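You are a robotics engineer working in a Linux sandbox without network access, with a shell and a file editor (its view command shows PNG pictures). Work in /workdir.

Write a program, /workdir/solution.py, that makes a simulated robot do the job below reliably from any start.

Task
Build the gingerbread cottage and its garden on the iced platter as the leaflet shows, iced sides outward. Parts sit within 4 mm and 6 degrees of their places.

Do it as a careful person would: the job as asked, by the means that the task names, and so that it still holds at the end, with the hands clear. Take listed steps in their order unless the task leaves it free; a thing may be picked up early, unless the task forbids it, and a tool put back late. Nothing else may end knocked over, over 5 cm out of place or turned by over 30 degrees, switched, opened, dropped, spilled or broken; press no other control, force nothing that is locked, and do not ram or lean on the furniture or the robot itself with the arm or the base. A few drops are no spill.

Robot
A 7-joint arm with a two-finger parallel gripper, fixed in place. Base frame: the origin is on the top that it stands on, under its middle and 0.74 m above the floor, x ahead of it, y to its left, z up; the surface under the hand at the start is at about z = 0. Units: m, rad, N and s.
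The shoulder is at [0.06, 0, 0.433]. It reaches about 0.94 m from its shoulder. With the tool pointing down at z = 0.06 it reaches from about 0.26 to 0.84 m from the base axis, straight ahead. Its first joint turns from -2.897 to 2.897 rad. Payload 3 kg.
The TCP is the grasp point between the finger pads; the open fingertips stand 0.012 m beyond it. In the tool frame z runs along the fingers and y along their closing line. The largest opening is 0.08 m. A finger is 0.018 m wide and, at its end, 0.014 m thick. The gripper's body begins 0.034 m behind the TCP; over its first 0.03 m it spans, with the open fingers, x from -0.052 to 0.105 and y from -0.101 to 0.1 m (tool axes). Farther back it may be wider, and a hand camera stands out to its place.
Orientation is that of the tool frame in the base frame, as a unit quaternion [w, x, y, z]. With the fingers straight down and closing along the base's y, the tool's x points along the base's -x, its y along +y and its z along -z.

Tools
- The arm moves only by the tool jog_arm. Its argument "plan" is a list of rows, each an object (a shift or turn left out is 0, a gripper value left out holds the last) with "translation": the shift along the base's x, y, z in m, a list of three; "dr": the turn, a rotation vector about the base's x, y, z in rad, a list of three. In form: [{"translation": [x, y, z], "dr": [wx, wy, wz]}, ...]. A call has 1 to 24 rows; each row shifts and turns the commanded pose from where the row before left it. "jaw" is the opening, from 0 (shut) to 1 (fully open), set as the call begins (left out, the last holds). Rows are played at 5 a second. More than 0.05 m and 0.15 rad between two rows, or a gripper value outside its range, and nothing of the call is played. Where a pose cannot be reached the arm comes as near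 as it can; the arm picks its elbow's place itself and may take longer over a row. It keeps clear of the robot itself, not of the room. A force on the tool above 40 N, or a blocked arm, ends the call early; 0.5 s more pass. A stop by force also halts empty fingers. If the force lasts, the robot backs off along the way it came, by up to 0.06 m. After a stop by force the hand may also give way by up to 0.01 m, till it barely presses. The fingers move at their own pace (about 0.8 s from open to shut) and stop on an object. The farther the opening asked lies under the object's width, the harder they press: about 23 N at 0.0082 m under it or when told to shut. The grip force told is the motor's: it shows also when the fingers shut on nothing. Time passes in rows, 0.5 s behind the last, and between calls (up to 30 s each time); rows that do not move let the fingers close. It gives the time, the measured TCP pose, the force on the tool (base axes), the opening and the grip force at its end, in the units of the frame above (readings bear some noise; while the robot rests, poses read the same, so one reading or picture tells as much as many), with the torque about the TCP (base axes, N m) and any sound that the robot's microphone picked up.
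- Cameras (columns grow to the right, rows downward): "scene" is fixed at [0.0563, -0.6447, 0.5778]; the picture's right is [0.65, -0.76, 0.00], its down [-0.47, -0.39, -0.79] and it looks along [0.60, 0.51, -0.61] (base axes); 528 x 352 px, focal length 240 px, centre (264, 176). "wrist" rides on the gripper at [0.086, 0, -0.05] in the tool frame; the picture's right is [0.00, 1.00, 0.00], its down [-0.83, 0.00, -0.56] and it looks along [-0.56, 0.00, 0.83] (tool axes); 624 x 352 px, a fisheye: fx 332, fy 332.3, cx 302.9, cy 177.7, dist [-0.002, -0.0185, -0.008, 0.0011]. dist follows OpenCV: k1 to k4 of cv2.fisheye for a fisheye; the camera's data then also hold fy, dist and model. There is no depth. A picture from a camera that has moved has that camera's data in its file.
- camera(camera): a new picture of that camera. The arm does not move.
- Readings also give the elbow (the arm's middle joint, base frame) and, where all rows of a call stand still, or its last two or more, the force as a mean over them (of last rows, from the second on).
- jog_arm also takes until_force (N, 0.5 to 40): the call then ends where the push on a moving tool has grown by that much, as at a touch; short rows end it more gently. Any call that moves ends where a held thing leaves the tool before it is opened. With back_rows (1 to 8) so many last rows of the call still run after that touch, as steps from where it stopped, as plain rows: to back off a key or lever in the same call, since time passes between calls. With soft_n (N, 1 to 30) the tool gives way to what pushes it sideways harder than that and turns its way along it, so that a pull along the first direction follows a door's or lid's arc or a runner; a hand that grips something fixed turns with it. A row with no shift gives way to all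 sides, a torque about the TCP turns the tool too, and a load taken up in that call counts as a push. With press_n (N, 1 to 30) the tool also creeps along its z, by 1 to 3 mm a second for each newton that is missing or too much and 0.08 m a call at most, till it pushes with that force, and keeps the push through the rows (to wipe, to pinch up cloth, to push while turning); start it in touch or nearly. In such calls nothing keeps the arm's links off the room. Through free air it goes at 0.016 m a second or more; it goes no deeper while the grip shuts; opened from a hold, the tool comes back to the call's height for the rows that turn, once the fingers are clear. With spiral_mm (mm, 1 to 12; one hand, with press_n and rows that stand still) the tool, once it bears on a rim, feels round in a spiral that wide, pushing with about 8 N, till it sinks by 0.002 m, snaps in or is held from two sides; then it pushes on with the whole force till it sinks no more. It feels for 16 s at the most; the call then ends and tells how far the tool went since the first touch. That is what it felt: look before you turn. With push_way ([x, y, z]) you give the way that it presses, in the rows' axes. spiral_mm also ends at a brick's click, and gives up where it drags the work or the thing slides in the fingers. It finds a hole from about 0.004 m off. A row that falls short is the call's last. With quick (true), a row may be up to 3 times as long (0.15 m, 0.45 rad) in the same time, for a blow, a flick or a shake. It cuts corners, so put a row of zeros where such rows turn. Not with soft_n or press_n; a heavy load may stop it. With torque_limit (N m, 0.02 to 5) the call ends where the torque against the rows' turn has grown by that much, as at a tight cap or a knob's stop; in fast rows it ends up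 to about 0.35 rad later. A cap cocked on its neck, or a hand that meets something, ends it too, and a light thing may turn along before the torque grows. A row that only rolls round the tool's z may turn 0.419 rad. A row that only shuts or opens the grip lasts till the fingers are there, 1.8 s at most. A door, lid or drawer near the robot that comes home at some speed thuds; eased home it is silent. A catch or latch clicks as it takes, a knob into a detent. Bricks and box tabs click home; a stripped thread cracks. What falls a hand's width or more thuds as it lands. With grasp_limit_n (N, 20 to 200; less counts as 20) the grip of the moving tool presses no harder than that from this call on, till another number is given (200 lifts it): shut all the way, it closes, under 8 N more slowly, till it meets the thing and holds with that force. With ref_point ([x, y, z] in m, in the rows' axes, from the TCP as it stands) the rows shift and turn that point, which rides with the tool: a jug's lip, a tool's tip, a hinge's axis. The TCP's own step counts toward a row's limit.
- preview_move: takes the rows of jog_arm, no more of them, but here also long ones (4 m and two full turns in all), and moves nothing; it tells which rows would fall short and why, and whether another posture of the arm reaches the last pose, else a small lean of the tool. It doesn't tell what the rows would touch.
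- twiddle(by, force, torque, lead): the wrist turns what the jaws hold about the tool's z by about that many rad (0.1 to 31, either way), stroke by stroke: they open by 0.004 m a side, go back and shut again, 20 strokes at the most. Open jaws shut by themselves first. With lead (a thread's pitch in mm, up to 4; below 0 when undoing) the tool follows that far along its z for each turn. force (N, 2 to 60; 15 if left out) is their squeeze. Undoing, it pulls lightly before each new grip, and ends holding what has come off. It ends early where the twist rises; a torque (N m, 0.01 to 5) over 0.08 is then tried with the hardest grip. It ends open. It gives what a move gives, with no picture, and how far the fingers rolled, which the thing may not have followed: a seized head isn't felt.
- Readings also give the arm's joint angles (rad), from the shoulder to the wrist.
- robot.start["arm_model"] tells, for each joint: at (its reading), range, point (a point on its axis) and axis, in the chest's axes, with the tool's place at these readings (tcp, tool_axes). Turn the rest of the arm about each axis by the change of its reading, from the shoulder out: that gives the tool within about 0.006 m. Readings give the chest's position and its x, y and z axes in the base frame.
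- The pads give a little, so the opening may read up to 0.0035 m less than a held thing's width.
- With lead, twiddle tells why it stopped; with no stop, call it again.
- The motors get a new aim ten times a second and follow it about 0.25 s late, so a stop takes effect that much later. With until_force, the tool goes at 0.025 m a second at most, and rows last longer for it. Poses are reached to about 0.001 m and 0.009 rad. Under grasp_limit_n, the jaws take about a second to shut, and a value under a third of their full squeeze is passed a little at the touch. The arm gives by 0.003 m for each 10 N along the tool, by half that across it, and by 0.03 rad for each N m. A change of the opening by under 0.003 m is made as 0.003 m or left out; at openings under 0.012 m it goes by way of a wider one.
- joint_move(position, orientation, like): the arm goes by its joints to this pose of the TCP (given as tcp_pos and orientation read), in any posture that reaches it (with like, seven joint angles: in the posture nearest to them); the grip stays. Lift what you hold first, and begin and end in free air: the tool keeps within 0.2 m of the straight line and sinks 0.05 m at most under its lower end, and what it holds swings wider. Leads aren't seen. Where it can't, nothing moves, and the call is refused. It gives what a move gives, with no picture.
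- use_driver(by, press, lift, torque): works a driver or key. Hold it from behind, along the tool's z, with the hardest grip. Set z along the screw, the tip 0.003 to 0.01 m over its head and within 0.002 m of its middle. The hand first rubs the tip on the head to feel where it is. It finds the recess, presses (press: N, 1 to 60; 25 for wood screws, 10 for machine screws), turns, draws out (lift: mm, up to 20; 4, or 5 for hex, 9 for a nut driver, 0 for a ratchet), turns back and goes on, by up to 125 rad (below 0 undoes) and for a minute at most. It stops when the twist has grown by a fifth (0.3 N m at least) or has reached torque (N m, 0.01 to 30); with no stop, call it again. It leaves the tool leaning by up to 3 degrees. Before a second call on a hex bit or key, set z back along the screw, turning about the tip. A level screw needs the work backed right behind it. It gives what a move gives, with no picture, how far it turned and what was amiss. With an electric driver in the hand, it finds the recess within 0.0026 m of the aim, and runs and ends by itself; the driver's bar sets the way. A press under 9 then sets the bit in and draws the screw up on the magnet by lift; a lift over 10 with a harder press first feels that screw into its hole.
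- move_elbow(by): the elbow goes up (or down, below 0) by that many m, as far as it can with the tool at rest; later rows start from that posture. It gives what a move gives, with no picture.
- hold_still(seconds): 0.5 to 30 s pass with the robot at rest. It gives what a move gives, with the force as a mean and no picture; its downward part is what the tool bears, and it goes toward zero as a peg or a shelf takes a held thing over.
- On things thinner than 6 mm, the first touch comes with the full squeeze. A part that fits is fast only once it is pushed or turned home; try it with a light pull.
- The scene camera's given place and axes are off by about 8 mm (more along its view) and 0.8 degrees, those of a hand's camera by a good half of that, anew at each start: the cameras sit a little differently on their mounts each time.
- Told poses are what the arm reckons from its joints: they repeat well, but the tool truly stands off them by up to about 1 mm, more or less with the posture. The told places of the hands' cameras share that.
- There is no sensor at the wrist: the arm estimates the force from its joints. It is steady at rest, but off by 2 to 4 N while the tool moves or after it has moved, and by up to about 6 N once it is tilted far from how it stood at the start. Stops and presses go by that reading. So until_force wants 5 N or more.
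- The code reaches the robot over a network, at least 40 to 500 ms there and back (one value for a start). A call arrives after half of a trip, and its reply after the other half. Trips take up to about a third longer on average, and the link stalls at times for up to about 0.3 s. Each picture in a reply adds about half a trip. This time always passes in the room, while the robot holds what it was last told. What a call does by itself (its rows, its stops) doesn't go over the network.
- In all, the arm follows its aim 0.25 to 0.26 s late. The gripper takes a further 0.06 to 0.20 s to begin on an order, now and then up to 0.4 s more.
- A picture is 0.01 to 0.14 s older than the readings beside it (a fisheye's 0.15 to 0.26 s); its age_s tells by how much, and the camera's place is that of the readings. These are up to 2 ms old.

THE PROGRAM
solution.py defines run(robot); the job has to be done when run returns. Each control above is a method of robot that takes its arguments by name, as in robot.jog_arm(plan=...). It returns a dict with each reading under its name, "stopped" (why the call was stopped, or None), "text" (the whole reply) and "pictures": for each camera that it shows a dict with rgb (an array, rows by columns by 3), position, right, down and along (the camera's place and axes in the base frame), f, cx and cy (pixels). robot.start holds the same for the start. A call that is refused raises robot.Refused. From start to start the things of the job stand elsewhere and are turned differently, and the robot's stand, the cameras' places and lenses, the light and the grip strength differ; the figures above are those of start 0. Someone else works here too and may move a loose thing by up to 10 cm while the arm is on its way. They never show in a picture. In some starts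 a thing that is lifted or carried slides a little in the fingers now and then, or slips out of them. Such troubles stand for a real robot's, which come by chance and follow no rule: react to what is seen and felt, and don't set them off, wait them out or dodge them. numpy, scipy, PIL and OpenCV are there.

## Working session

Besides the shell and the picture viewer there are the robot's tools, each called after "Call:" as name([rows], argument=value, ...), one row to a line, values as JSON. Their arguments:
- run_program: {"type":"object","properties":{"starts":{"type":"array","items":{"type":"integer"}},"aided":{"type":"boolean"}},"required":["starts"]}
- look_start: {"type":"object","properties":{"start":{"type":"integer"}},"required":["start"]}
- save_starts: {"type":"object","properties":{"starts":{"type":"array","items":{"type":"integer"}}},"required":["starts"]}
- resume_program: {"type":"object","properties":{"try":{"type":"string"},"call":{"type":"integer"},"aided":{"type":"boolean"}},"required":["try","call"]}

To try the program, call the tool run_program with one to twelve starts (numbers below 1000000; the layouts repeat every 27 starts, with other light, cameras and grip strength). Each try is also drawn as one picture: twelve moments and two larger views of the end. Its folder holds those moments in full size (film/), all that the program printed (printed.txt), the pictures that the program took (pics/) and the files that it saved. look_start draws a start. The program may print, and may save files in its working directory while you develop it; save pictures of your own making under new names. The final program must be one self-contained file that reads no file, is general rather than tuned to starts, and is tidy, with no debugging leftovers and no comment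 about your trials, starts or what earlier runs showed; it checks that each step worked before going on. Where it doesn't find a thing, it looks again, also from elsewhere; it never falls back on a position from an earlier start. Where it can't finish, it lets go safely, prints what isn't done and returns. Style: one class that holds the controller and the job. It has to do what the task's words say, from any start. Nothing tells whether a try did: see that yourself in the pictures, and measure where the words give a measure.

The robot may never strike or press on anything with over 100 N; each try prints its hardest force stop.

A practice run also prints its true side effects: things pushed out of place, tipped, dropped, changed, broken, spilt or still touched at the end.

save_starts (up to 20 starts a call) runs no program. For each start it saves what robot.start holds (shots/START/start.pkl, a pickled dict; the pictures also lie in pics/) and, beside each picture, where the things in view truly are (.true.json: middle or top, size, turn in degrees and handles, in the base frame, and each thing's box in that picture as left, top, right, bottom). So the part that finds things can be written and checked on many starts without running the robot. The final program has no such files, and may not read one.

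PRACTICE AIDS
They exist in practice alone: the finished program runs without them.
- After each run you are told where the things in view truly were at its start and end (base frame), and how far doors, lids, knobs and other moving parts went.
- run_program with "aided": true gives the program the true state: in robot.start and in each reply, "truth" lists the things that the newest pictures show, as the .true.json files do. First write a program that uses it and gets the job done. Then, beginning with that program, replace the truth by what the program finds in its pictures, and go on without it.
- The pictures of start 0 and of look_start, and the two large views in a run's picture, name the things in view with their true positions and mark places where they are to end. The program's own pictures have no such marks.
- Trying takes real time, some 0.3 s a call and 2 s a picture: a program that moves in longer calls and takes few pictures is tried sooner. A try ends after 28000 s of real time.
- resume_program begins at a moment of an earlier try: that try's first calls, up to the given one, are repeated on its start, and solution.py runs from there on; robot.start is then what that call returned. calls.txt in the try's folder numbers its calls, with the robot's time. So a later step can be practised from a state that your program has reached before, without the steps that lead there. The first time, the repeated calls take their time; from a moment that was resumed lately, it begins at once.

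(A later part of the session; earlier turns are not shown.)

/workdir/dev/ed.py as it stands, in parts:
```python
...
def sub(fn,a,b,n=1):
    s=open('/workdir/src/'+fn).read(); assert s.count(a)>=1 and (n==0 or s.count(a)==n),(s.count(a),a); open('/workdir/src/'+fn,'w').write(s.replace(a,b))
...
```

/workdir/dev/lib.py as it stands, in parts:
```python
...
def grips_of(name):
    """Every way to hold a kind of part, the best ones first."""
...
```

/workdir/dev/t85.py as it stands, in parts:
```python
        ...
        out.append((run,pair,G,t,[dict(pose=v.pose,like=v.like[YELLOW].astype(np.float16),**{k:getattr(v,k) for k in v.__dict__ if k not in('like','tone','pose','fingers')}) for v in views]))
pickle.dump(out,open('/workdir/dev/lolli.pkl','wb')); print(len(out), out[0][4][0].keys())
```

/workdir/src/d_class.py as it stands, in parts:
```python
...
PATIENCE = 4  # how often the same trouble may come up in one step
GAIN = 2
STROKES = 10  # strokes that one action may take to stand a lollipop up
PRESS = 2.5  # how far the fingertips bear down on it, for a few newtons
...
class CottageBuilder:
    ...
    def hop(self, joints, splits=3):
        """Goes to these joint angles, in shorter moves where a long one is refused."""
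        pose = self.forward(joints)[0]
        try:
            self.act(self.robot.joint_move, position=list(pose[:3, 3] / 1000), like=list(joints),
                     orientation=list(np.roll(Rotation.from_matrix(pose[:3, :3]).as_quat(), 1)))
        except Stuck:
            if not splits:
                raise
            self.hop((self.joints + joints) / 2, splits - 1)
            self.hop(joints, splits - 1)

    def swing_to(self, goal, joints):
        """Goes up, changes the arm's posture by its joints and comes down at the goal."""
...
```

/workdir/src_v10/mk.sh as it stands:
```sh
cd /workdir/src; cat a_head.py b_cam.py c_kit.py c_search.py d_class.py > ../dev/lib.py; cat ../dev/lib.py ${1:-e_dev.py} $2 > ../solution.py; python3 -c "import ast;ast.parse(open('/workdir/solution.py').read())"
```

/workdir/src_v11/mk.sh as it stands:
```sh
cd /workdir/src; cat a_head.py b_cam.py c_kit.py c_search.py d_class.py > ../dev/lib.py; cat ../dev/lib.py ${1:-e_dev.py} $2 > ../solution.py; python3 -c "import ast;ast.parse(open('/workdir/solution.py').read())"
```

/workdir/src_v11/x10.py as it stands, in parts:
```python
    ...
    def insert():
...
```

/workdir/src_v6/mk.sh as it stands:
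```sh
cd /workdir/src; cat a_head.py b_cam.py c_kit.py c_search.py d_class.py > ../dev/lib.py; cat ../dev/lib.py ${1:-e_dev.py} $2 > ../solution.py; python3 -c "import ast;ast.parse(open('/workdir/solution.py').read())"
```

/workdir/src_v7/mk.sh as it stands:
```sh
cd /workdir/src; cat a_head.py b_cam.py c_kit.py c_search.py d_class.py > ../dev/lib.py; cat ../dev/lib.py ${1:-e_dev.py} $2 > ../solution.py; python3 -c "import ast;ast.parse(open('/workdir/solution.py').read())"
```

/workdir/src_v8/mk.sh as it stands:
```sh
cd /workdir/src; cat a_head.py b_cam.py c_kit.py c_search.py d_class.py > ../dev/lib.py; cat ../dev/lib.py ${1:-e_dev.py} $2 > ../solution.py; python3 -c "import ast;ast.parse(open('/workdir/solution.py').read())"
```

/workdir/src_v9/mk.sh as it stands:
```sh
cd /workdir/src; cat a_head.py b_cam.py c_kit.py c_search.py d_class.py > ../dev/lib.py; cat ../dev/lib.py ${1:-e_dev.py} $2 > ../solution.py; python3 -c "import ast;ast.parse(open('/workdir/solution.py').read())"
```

```bash
cd /workdir; sed -n 620,840p src/d_class.py; cat src/e_dev.py src/e_run.py
```

```text
                return found
            passed += ends
            ends = [rest for rest in rests if rest not in passed and self.transfer(part, rest, firm, ends)]
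        raise Stuck(f"no grip takes the {part.name} to its place")

    def pick(self, part, hold):
        tool = part.pose @ hold.pose
        self.set_jaws(hold.width + next((extra for extra in (18, 12) if self.has_room(part, tool, hold.width + extra)), 9))
        self.travel(tool @ frame(z=-BACK))
        self.follow([tool], 5, until_force=10)
        if gap(self.tool, tool)[0] < 3:
            if KINDS[part.name].rack is HOLDER and hold.by_faces and not part.gripped:  # sugar that is met at speed may break
                self.follow([], jaw=7.6 / 80)
                self.follow([])
            self.follow([], jaw=0, grasp_limit_n=20)
        part.views = []
        if not self.grips(hold):
            self.let_go(part, hold)
            part.found, part.place = False, None
            raise Stuck(f"the fingers did not close on the {part.name}")
        off = inv(self.tool) @ part.pose @ hold.pose
        part.in_hand = frame(off[0, 3], 0, off[2, 3], pitch=np.degrees(np.arctan2(off[0, 2], off[2, 2]))) @ inv(hold.pose)
        part.grip, part.place, part.taken_from, part.slid, part.gripped, self.held = hold, None, part.pose, False, True, part
        if self.hole_of(part) is not None:
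            self.follow([shifted(self.tool, part.pose[:3, 2] * 18)], 3)
        lift = 6
        while lift < 100 and clearance([Record(shape=part.shape, pose=shifted(part.pose, UP * lift))], self.obstacles(), 5) < 5:
            lift += 2
        self.follow([shifted(tool, UP * lift)], 5)

    def let_go(self, part, hold):
        """Opens as far as there is room, so that the fingers do not drag the part, and draws back."""
        self.held = None
        openings = [min(80, hold.width + extra) for extra in ((26, 20, 14, 8) if KINDS[part.name].rack is HOLDER else (8,))]
        self.follow([], jaw=next((wide for wide in openings if self.room(self.tool, 2, wide, part) > 1), openings[-1]) / 80)
        self.follow([self.tool @ frame(z=-BACK)], 8)

    def put(self, part, goal):
        """Lowers the held part into the goal, feeling for the way in where it catches, and lets go of it."""
        landing = goal.pose @ frame(*goal.above)
        across = landing[:3, 0]
        first, second = (np.cross(goal.way, across), across)[::1 if part.grip.by_faces else -1]
        first = landing[:3, 1] if goal.above.any() else first
        nudges = [first * k for k in (0, 1.2, -1.2, 2.4, -2.4)] + [second * k for k in (1.2, -1.2)]

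        def tool(height, nudge=0.0):
            return shifted(landing, goal.way * height + nudge) @ inv(part.in_hand)

        height = goal.depth + SAG + 8
        self.travel(tool(height))
        for count, nudge in enumerate(nudges):
            if count < 2:
                self.register([self.look()])
            self.follow([tool(height, nudge)], 5)
            if height < 15 or self.follow([tool(10, nudge)], 3, until_force=10):
                self.follow([tool(0, nudge)], 2, until_force=10)
            height = (self.tool - tool(0))[:3, 3] @ goal.way
            if height < (2.5 if goal.depth < 12 else 7):
                return self.settle(part, goal)
            part.slid = height > goal.depth + 3
            if part.slid:
                break
            height += 4
            self.follow([tool(height, nudge)], 2)
        self.follow([shifted(self.tool, goal.way * max(0, goal.depth + SAG + 8 - height))], 4)
        raise Stuck(f"the {part.name} slid in the fingers" if part.slid else f"the {part.name} does not go home")

    def settle(self, part, goal):
        """Lets go of a part that has got to its goal."""
        if goal.above.any():
            self.follow([goal.pose @ inv(part.in_hand)], 1, until_force=6)
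        part.pose = self.tool @ part.in_hand
        if self.hole_of(part) is not None:
            self.balance(shifted(goal.pose @ inv(part.in_hand), UP * max(0, (part.pose - goal.pose)[2, 3] - 1)))
        self.let_go(part, part.grip)

    def balance(self, seat):
        """Presses a lollipop on the floor of its hole and eases the grip, so that it stays upright."""
        self.follow([shifted(seat, -1.2 * UP)], 1)
        self.held = None
        self.follow([], jaw=(self.opening + 2.8) / 80)
        self.follow([])

    def stand_up(self, part, target):
        """Rolls a lollipop that leans in its gumdrop upright under the shut fingertips, as more grips might break it.

        The stroke is brisk, or its tip creeps.  It ends beyond the hole's middle, by as much as the falls so far call for.
        """
        goal = self.nearest_goal(part, target).pose
        tools = [goal @ frame(z=TOP + FINGERTIP, yaw=yaw, roll=180) for yaw in (90, -90)]
        tools = [tool for tool in tools if self.has_room(part, tool, 1) and self.reachable(tool)]
        if not tools:
            raise Stuck(f"the fingers do not get to the {part.name}")
        tool = max(tools, key=lambda tool: self.posture(tool)[1])
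        beyond, bias, side = 0.25, np.zeros(3), np.zeros(3)
        self.set_jaws(0)
        for _ in range(STROKES):
            self.travel(shifted(tool, 25 * UP))
            part.views = []
            self.locate(part, [self.look()])
            if self.sits(part, target) or self.hole_of(part) is None:
                return
            lean = (carry_points(part.pose, TOP * UP) - goal[:3, 3]) * (1, 1, 0)
            drop = carry_points(goal, TOP * UP)[2] - carry_points(part.pose, part.shape.corners)[:, 2].max()
            side, last = unit(lean) * (norm(lean) > 7), side
            beyond, bias = beyond + 0.02 * side @ last, bias - 0.3 * side * last.any()
            end = bias - beyond * lean if side.any() else lean * min(1, 2.5 / norm(lean))
            turn = np.clip(GAIN * turn_between(self.nearest_goal(part, target).pose, part.pose)[2], -0.45, 0.45)

            def stroke(left, height):
                way = end + (lean - end) * left + (height - drop * left ** 2) * UP
                return twist(np.r_[way, 0, 0, turn * left], tool[:3, 3]) @ tool

            self.follow([stroke(1, 12), stroke(1, 3)], 10)
            self.follow([stroke(1, 0)] + [stroke(left, -PRESS) for left in (1, 0.8, 0.55, 0.3, 0.1, 0)]
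                        + [stroke(0, height) for height in (0, 3, 8)], 14)

    def put_back(self, part):
        """Sets the held part down in its rack, or where it was taken from if the hand does not get there so."""
        homes = sorted((part.home, part.home @ frame(yaw=180)), key=lambda pose: gap(pose, part.taken_from)[1])
        home = next((pose for pose in homes if self.can_hold(part, part.grip, place(part.name, pose, 0))), part.taken_from)
        self.travel(shifted(home, UP * 55) @ inv(part.in_hand))
        self.follow([home @ inv(part.in_hand)], 2, until_force=10)
        part.pose, part.found = home, not part.slid
        self.let_go(part, part.grip)

    # ------------------------------------------------------------ the job

    def nearest_goal(self, part, target):
        return min(self.goals(part, target), key=lambda goal: gap(part.pose, goal.pose)[1])

    def sits(self, part, target):
        distance, angle = gap(part.pose, self.nearest_goal(part, target).pose, part.shape.centre)
        return distance < 3 and angle < 4.5

    def in_the_way(self, part, target):
        """The uppermost other part that bars the way to one of the leaflet's places, if any."""
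        goal = self.goals(part, target)[0]
        path = [Record(shape=part.shape, pose=shifted(goal.pose, goal.way * height)) for height in (6, 20, 45)]
        barring = [other for other in self.parts if other is not part and clearance(path, [other], 0) < -2.5]
        return max(barring, key=lambda other: centre_of(other)[2], default=None)

    def move(self, part, goals):
        hold, goal = self.plan(part, goals)
        planned = part.pose
        self.measure(part, hold)
        if gap(planned @ hold.pose, part.pose @ hold.pose)[0] > 5:
            raise Stuck(f"the {part.name} has shifted")
        part.missed.append(hold)
        self.pick(part, hold)
        self.put(part, goal)
        part.missed = []

    def advance(self, target):
        """Does the next thing that one of the leaflet's steps needs, and looks at what came of it."""
        if self.held:
            self.put_back(self.held)
            self.review(self.views_round(0, 0))
            return
        for part in self.parts:
            if not part.found:
                self.find_again(part)
                return
        spot = self.on_platter(*target.pose[:3, 3])
        part = min((p for p in self.parts if p.name == target.name and not p.place),
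                   key=lambda p: (norm(p.pose[:3, 3] - spot) > 30, gap(p.pose, p.home)[0] < 10, norm(centre_of(p)[:2])))
        if not self.sits(part, target):
            if other := self.in_the_way(part, target):
                self.move(other, list(self.rests(other)))
                self.inspect(other)
                return
            if (floor := self.hole_of(part)) is not None and norm(floor - spot) < 6:
                self.stand_up(part, target)
            else:
                self.move(part, self.goals(part, target))
        part.place = target if self.sits(part, target) else None
        self.inspect(part)

    def open_steps(self):
        return [target for target in LEAFLET if not any(part.place is target for part in self.parts)]

    def check_all(self):
        self.set_jaws(25)
        self.review(self.views_round(0, 0))
        for part in self.parts:
            if part.place and self.hole_of(part) is not None:
                self.inspect(part)

    def assemble(self):
        """Works through the leaflet's steps, always at the first one that is open, and checks the whole at the end."""
        tries, troubles = Counter(), Counter()
        while steps := self.open_steps():
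            tries[steps[0]] += 1
            if tries[steps[0]] > TRIES:
                raise Stuck(f"the {steps[0].name} does not stay at its place")
            try:
                self.advance(steps[0])
                if not self.open_steps():
                    self.check_all()
            except (Dropped, Stuck) as trouble:
                troubles[steps[0], str(trouble)] += 1
                if troubles[steps[0], str(trouble)] == PATIENCE:
                    raise Stuck(str(trouble)) from trouble

    def build(self):
        try:
            self.find_platter()
            self.survey(self.calibrate())
            self.assemble()
        except Stuck as trouble:
            print("Stopped:", trouble)
        with suppress(Dropped, Stuck):
            if self.held:
                self.put_back(self.held)
        with suppress(Dropped, Stuck):
            self.follow([shifted(self.tool, UP * max(0, 260 - self.tool[2, 3]))], 10)
        if self.open_steps():
            print("Not in place:", ", ".join(target.name for target in self.open_steps()))


import pickle, time, traceback
CAP = 1500
class Proxy:
    def __init__(s, r):
        s.r = r; s.start = r.start; s.Refused = r.Refused; s.n = 0; s.t = 0; s.t0 = time.time(); s.truth = {}; s.last = r.start
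        if 'wrist' not in s.start['pictures']: s.start = dict(s.start, pictures=r.camera(camera='wrist')['pictures'])
        s.f = open('log.txt', 'w'); s.calls = open('calls.pkl', 'wb'); s.b = None; pickle.dump(('start', {}, s.start), s.calls)
    def log(s, *a):
        print(f'[{s.n} {s.t:.0f}]', *a, file=s.f, flush=True)
    def __getattr__(s, name):
        def call(**k):
            s.n += 1
            if s.n > CAP or time.time() - s.t0 > 4500: raise SystemExit('cap')
            try: r = getattr(s.r, name)(**k)
            except s.r.Refused as e:
                s.log('REFUSED', name, str(e)[:200]); pickle.dump((name, k, str(e)), s.calls); raise
            pickle.dump((name, k, r), s.calls); s.calls.flush(); s.t = r.get('t', s.t); s.last = r
            if r['stopped'] or 'heard' in r['text']: s.log('STOP', name, (r['stopped'] or '')[:130], r.get('wrist_force'), [l for l in r['text'].split('\n') if 'heard' in l])
            return r
        return call
def six(M): return np.round(np.r_[M[:3, 3], np.degrees(Rotation.from_matrix(M[:3, :3]).as_rotvec())], 1)
class Dev(CottageBuilder):
    def rel(s, M): return six(inv(s.platter.pose) @ M)
    def true(s, part):
        tr = s.robot.last.get('truth')
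        if not tr: return ''
        tr = tr if isinstance(tr, list) else tr['things']
        c = [t for t in tr if all(w in t['name'] for w in part.name.split())]
        if not c: return ''
        t = min(c, key=lambda t: norm(np.array(t['centre']) * 1000 - centre_of(part)))
        return f"true {np.round(carry_points(inv(s.platter.pose), np.array(t['centre']) * 1000))} y{t['yaw']} t{t['tilt']}"
    def calibrate(s):
        r = super().calibrate(); s.robot.log('cal', len(r), six(s.mount), six(s.platter.pose), s.board_colour.round(), s.offset.round(1)); return r
    def recognise(s, views, upright):
        t = time.time(); r = super().recognise(views, upright)
        for p in r: s.robot.log(' found', p.name, s.rel(p.pose), p.matched, round(p.share, 2), s.true(p))
        s.robot.log('recognise', len(views), upright, round(time.time() - t, 1)); return r
    def plan(s, part, goals):
        t = time.time()
        try: h, g = super().plan(part, goals)
        except Stuck as e: s.robot.log('NOPLAN', part.name, round(time.time() - t, 1)); raise
        s.robot.log('plan', part.name, 'grip', np.round(h.pose[:3, 3]), np.round(h.pose[:3, 2], 2), h.pose[:3, 1], 'goal', s.rel(g.pose), round(time.time() - t, 1)); return h, g
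    def locate(s, part, views):
        P = part.pose
        try: super().locate(part, views)
        finally: s.robot.log(' meas', part.name, s.rel(part.pose), 'd', six(inv(P) @ part.pose), getattr(part,'matched',0), round(getattr(part,'share',0), 2), 'arm', np.round((s.tool - s.told)[:3, 3], 1), s.true(part))
    def swing_to(s, goal, joints):
        if s.held: s.robot.log(' SWING with part')
        return super().swing_to(goal, joints)
    def pick(s, part, hold):
        super().pick(part, hold)
        if s.robot.last['gripper_force'] > 23 or not hold.by_faces or 'lolli' in part.name: s.robot.log(' GRIPF', s.robot.last['gripper_force'], s.opening, s.true(part))
    def put_back(s, part):
        s.robot.log('PUTBACK', part.name); super().put_back(part)
    def find_again(s, part):
        s.robot.log('LOST', part.name); super().find_again(part)
    def settle(s, p, goal):
        s.robot.log(' release', s.rel(s.tool @ p.in_hand), 'arm', np.round((s.tool - s.told)[:3, 3], 1), s.platter.matched, round(s.platter.share, 2), s.true(p))
        super().settle(p, goal)
    def track_platter(s, views):
        P = s.platter.pose; super().track_platter(views)
        if P is not s.platter.pose: s.robot.log('PLATTER MOVED', six(inv(P) @ s.platter.pose))
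    def review(s, views):
        was = [bool(p.place) for p in s.parts]; super().review(views)
        s.robot.log('REVIEW', ' '.join(f"{p.name[:4]}:{getattr(p, 'share', 0):.2f}/{getattr(p, 'expected', 0)}" + ('' if p.found else '!LOST') + ('!OFF' if w and not p.place else '') for p, w in zip(s.parts, was)))
        s.robot.hold_still(seconds=0.5)
    def advance(s, target):
        try: super().advance(target)
        except (Stuck, Dropped) as e: s.robot.log('TROUBLE', repr(e)); raise
def run(robot):
    np.set_printoptions(suppress=True, linewidth=200); t = time.time(); P = Proxy(robot); b = Dev(P)
    try: b.build()
    except BaseException: P.log(traceback.format_exc()); print('EXC')
    P.log('end', round(time.time() - t))


def run(robot):
    CottageBuilder(robot).build()
```

```bash
cd /workdir; cp -r src src_v12; python3 - <<'E'
import sys; sys.path.insert(0,'/workdir/dev')
from ed import *
sub('d_class.py','GAIN = 2\n','')
sub('d_class.py','np.clip(GAIN * turn','np.clip(2.5 * turn')
sub('d_class.py','''        except Stuck:
            if not splits:
                raise
            self.hop((self.joints + joints) / 2, splits - 1)
            self.hop(joints, splits - 1)
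''','''        except Stuck:
            if splits:
                self.hop((self.joints + joints) / 2, splits - 1)
                self.hop(joints, splits - 1)
            elif abs(joints - self.joints).max() > 0.8:
                raise
''')
E
sh src/mk.sh e_run.py; cd dev; OMP_NUM_THREADS=1 python3 - <<'E'
from lib import *
np.set_printoptions(suppress=True,linewidth=200)
g=grips_of('pink lollipop')
print(len(g))
rim=[h for h in g if not h.by_faces]
print(len(rim))
seen=set()
for h in rim:
    k=(tuple(np.round(h.pose[:3,1],2)),round(h.width,1))
    if k in seen: continue
    seen.add(k)
    print(np.round(h.pose[:3,3],1),np.round(h.pose[:3,2],2),np.round(h.pose[:3,1],2),round(h.width,1),round(h.cost,2))
face=[h for h in g if h.by_faces]
print(len(face))
for h in face[::8]: print(np.round(h.pose[:3,3],1),np.round(h.pose[:3,2],2),np.round(h.pose[:3,1],2),round(h.width,1),round(h.cost,2))
E
```

```text
1018
856
[ 8.8 -0.1 54.6] [-1. -0. -0.] [ 0.    0.97 -0.26] 25.1 3.82
[ 8.8 -0.1 54.6] [-1. -0. -0.] [-0.   -0.97  0.26] 25.1 3.82
[ 8.8  0.1 54.6] [-1.  0. -0.] [-0.    0.97  0.26] 25.1 3.82
[ 8.8  0.1 54.6] [-1.  0. -0.] [ 0.   -0.97 -0.26] 25.1 3.82
[ 8.8 -0.2 54.6] [-1. -0. -0.] [ 0.    0.87 -0.5 ] 25.1 3.82
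[ 8.8 -0.2 54.6] [-1. -0. -0.] [-0.   -0.87  0.5 ] 25.1 3.82
[ 8.8  0.2 54.6] [-1.  0. -0.] [-0.    0.87  0.5 ] 25.1 3.82
[ 8.8  0.2 54.6] [-1.  0. -0.] [ 0.   -0.87 -0.5 ] 25.1 3.82
[ 8.8  0.  55. ] [-1.  0. -0.] [-0.  1.  0.] 26.0 3.96
[ 8.8  0.  55. ] [-1.  0. -0.] [ 0. -1. -0.] 26.0 3.96
[ 8.8 -0.7 55.7] [-1.  0. -0.] [-0.    0.71  0.71] 26.0 4.28
[ 8.8 -0.7 55.7] [-1.  0. -0.] [ 0.   -0.71 -0.71] 26.0 4.28
[ 8.8  0.7 55.7] [-1. -0. -0.] [ 0.    0.71 -0.71] 26.0 4.28
[ 8.8  0.7 55.7] [-1. -0. -0.] [-0.   -0.71  0.71] 26.0 4.28
162
[ 0.  0. 57.] [ 0.  0. -1.] [1. 0. 0.] 6.6 0.0
[ 0.  0. 57.] [ 0.   -0.42 -0.91] [1. 0. 0.] 6.6 0.0
[ 0.  0. 57.] [ 0.   -0.77 -0.64] [1. 0. 0.] 6.6 0.0
[ 0.  -0.1 45.4] [ 0.   -0.97  0.26] [1. 0. 0.] 6.6 1.51
[-0.   5.1 46.8] [ 0.   -0.97 -0.26] [1. 0. 0.] 6.6 1.54
[-0.   5.6 55.1] [ 0.   -0.71 -0.71] [1. 0. 0.] 6.6 1.64
[-0.  4. 56.] [ 0. -1.  0.] [1. 0. 0.] 6.6 1.65
[ 0.   4.6 56.8] [ 0.   -0.87  0.5 ] [1. 0. 0.] 6.6 1.66
[-0.  -1.3 58.3] [ 0.    0.5  -0.87] [1. 0. 0.] 6.6 1.67
[-0.   4.5 59.9] [ 0.    0.26 -0.97] [1. 0. 0.] 6.6 1.69
[-0. -4. 34.] [ 0.  1. -0.] [1. 0. 0.] 6.6 1.77
[ 0.  -8.6 41.7] [0.   0.87 0.5 ] [1. 0. 0.] 6.6 1.86
[  0.  -10.1  42.7] [0.   0.97 0.26] [1. 0. 0.] 6.6 1.88
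[ 0.  -9.3 40.3] [0.   0.71 0.71] [1. 0. 0.] 6.6 1.94
[-0. -4. 12.] [ 0.  1. -0.] [1. 0. 0.] 6.6 2.0
[-0.  15.1 55.4] [ 0.   -0.87 -0.5 ] [1. 0. 0.] 6.6 2.04
[ -0.  -13.   60.3] [ 0.    0.97 -0.26] [1. 0. 0.] 6.6 2.08
[ -0.  -10.3  65.3] [ 0.    0.87 -0.5 ] [1. 0. 0.] 6.6 2.13
[-0.  -6.6 67.4] [ 0.    0.5  -0.87] [1. 0. 0.] 6.6 2.14
[-0.  -1.7 70. ] [ 0.   -0.26 -0.97] [1. 0. 0.] 6.6 2.17
[-0.  -7.8 69.6] [ 0.    0.5  -0.87] [1. 0. 0.] 6.6 2.26
```

```bash
cd /workdir; cat dev/sm.sh dev/lg.sh; cat src/x11.py; cat src/x0.py; ls runs | tail -40 | tr '\n' ' '
```

```text
# summary of a batch
for d in /workdir/runs/$1_*; do echo "== $(basename $d) $(tail -1 $d/log.txt | cut -c1-60) $(cat $d/printed.txt | tr '\n' ' ' | cut -c1-110)"; grep -E "TROUBLE|DROPPING|Error|SWING" $d/log.txt | sed -E "s/TROUBLE //; s/Stuck\('the //; s/'\)//; s/Dropped.*/DROP/; s/^\[([0-9]+) [0-9]+\]/\1/; s/ \[.*//" | head -${2:-9} | tr '\n' ';'; echo " lolli: $(grep -c 'plan yellow' $d/log.txt) $(grep -c 'plan pink' $d/log.txt)"; done
# lg.sh RUN from to : compact log
awk -v a=${2:-0} -v b=${3:-99999} '{n=substr($1,2)+0; if (n>=a && n<=b) print}' /workdir/runs/$1*/log.txt | sed -E 's/^\[([0-9]+) [0-9]+\]/\1/; s/ +/ /g; s/\[ /[/g; s/\.( |\])/\1/g; s/-0( |\])/0\1/g; s/stopped in row ([0-9]+): the force on the tool changed by as much as was asked[^[]*/touch r\1 /; s/REVIEW.*/REVIEW/' | grep -v "^[0-9]* recognise" | cut -c1-${4:-170}

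class Dropper(Dev):
    todrop=()
    def put(s, part, goal):
        k=13-len(s.open_steps()); s.armed = k in s.todrop and part.name==LEAFLET[k].name
        if s.armed: s.todrop.remove(k)
        try: return super().put(part, goal)
        finally: s.armed=False
    def follow(s, poses, step=40, **o):
        if getattr(s,'armed',False) and s.held and len(poses)>4:
            s.armed=False; cut=int(s.r2.integers(0,len(poses)-2))
            super().follow(poses[:cut+1], step); h,s.held=s.held,None
            s.robot.log('DROPPING',h.name,cut,len(poses),s.rel(s.tool@h.in_hand))
            super().follow(poses[cut+1:cut+4], step, jaw=(s.opening+6)/80); s.held=h
            super().follow([], jaw=0)
        return super().follow(poses, step, **o)
    def survey(s, views):
        s.r2=np.random.default_rng(int(abs(s.mount[0,3])*1e5)); s.todrop=[int(k) for k in s.r2.permutation(DROPS)[:NDROP] if s.r2.uniform()<PDROP]; s.robot.log('TODROP',s.todrop)
        super().survey(views)
def run(robot):
    np.set_printoptions(suppress=True, linewidth=200); t = time.time(); P = Proxy(robot); b = Dropper(P)
    try: b.build()
    except BaseException: P.log(traceback.format_exc()); print('EXC')
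    P.log('end', round(time.time() - t))
DROPS=[0,1,2,3,6,7,8,9,10,11,12]; NDROP=1; PDROP=.5; CAP=900

RACK=[('door gable',-5,-285),('heart gable',-85,-285),('wall',0,250),('wall',80,250),('roof',80,-285),('roof',160,-285),('candy stick',165,0),('forked tree',-85,210),('arched tree',-85,315),('fence',160,210),('fence',160,315),('yellow lollipop',0,360),('pink lollipop',80,360)]
def nominal(b):
    W=b.platter.pose
    b.parts=[Record(name=m,shape=KINDS[m].shape,pose=W@frame(x,y,21 if 'stick' in m else 12),found=True,place=None,gripped=0,views=[],missed=[]) for m,x,y in RACK]
    for p in b.parts: p.home=p.pose
    b.racks=[Record(shape=KINDS[p.name].rack,pose=p.pose.copy(),name=p.name) for p in b.parts if KINDS[p.name].rack]
def tr(P,name):
    t=P.last['truth']; t=t if isinstance(t,list) else t['things']; c=[x for x in t if all(w in x['name'] for w in name.split())]
    return c[0] if c else {'tilt':-1}
def built(b,n):
    nominal(b); W=b.platter.pose
    for p,tg in zip(b.parts[:n],LEAFLET): p.pose=W@tg.pose; p.place=tg
def preset(b,mount,plat,colour,offset):
    b.mount=twist(np.r_[mount[:3],np.radians(mount[3:])]); W=twist(np.r_[plat[:3],np.radians(plat[3:])])
    b.platter=Record(shape=platter(),pose=W); b.board_colour=np.array(colour,float); b.offset=np.array(offset,float)
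    b.furniture=[b.platter,Record(shape=shape([box((-120,200),(-390,390),(0,BOARD_TOP),BOARD,8)]),pose=W),Record(shape=shape([box((-600,210),(-600,600),(-40,0),OTHER,50)]),pose=W)]
    b.leaflet=Record(shape=LEAFLET_ROOM,pose=W); b.aim=b.told=shifted(b.told,b.offset)
042_start307 042_start308 042_start310 042_start311 042_start312 042_start319 042_start321 043_start300 043_start302 043_start308 043_start311 043_start319 043_start321 044_start302 044_start304 044_start308 044_start319 045_start302 045_start308 045_start319 046_start302 046_start308 047_start308 047_start319 048_start308 048_start319 049_start302 049_start319 050_start302 050_start319 051_start302 052_start302 053_start311 053_start319 054_start311 054_start321 055_start302 055_start311 056_start304 056_start311 
```

```bash
cd /workdir; sh src/mk.sh
```

```text
(no output)
```

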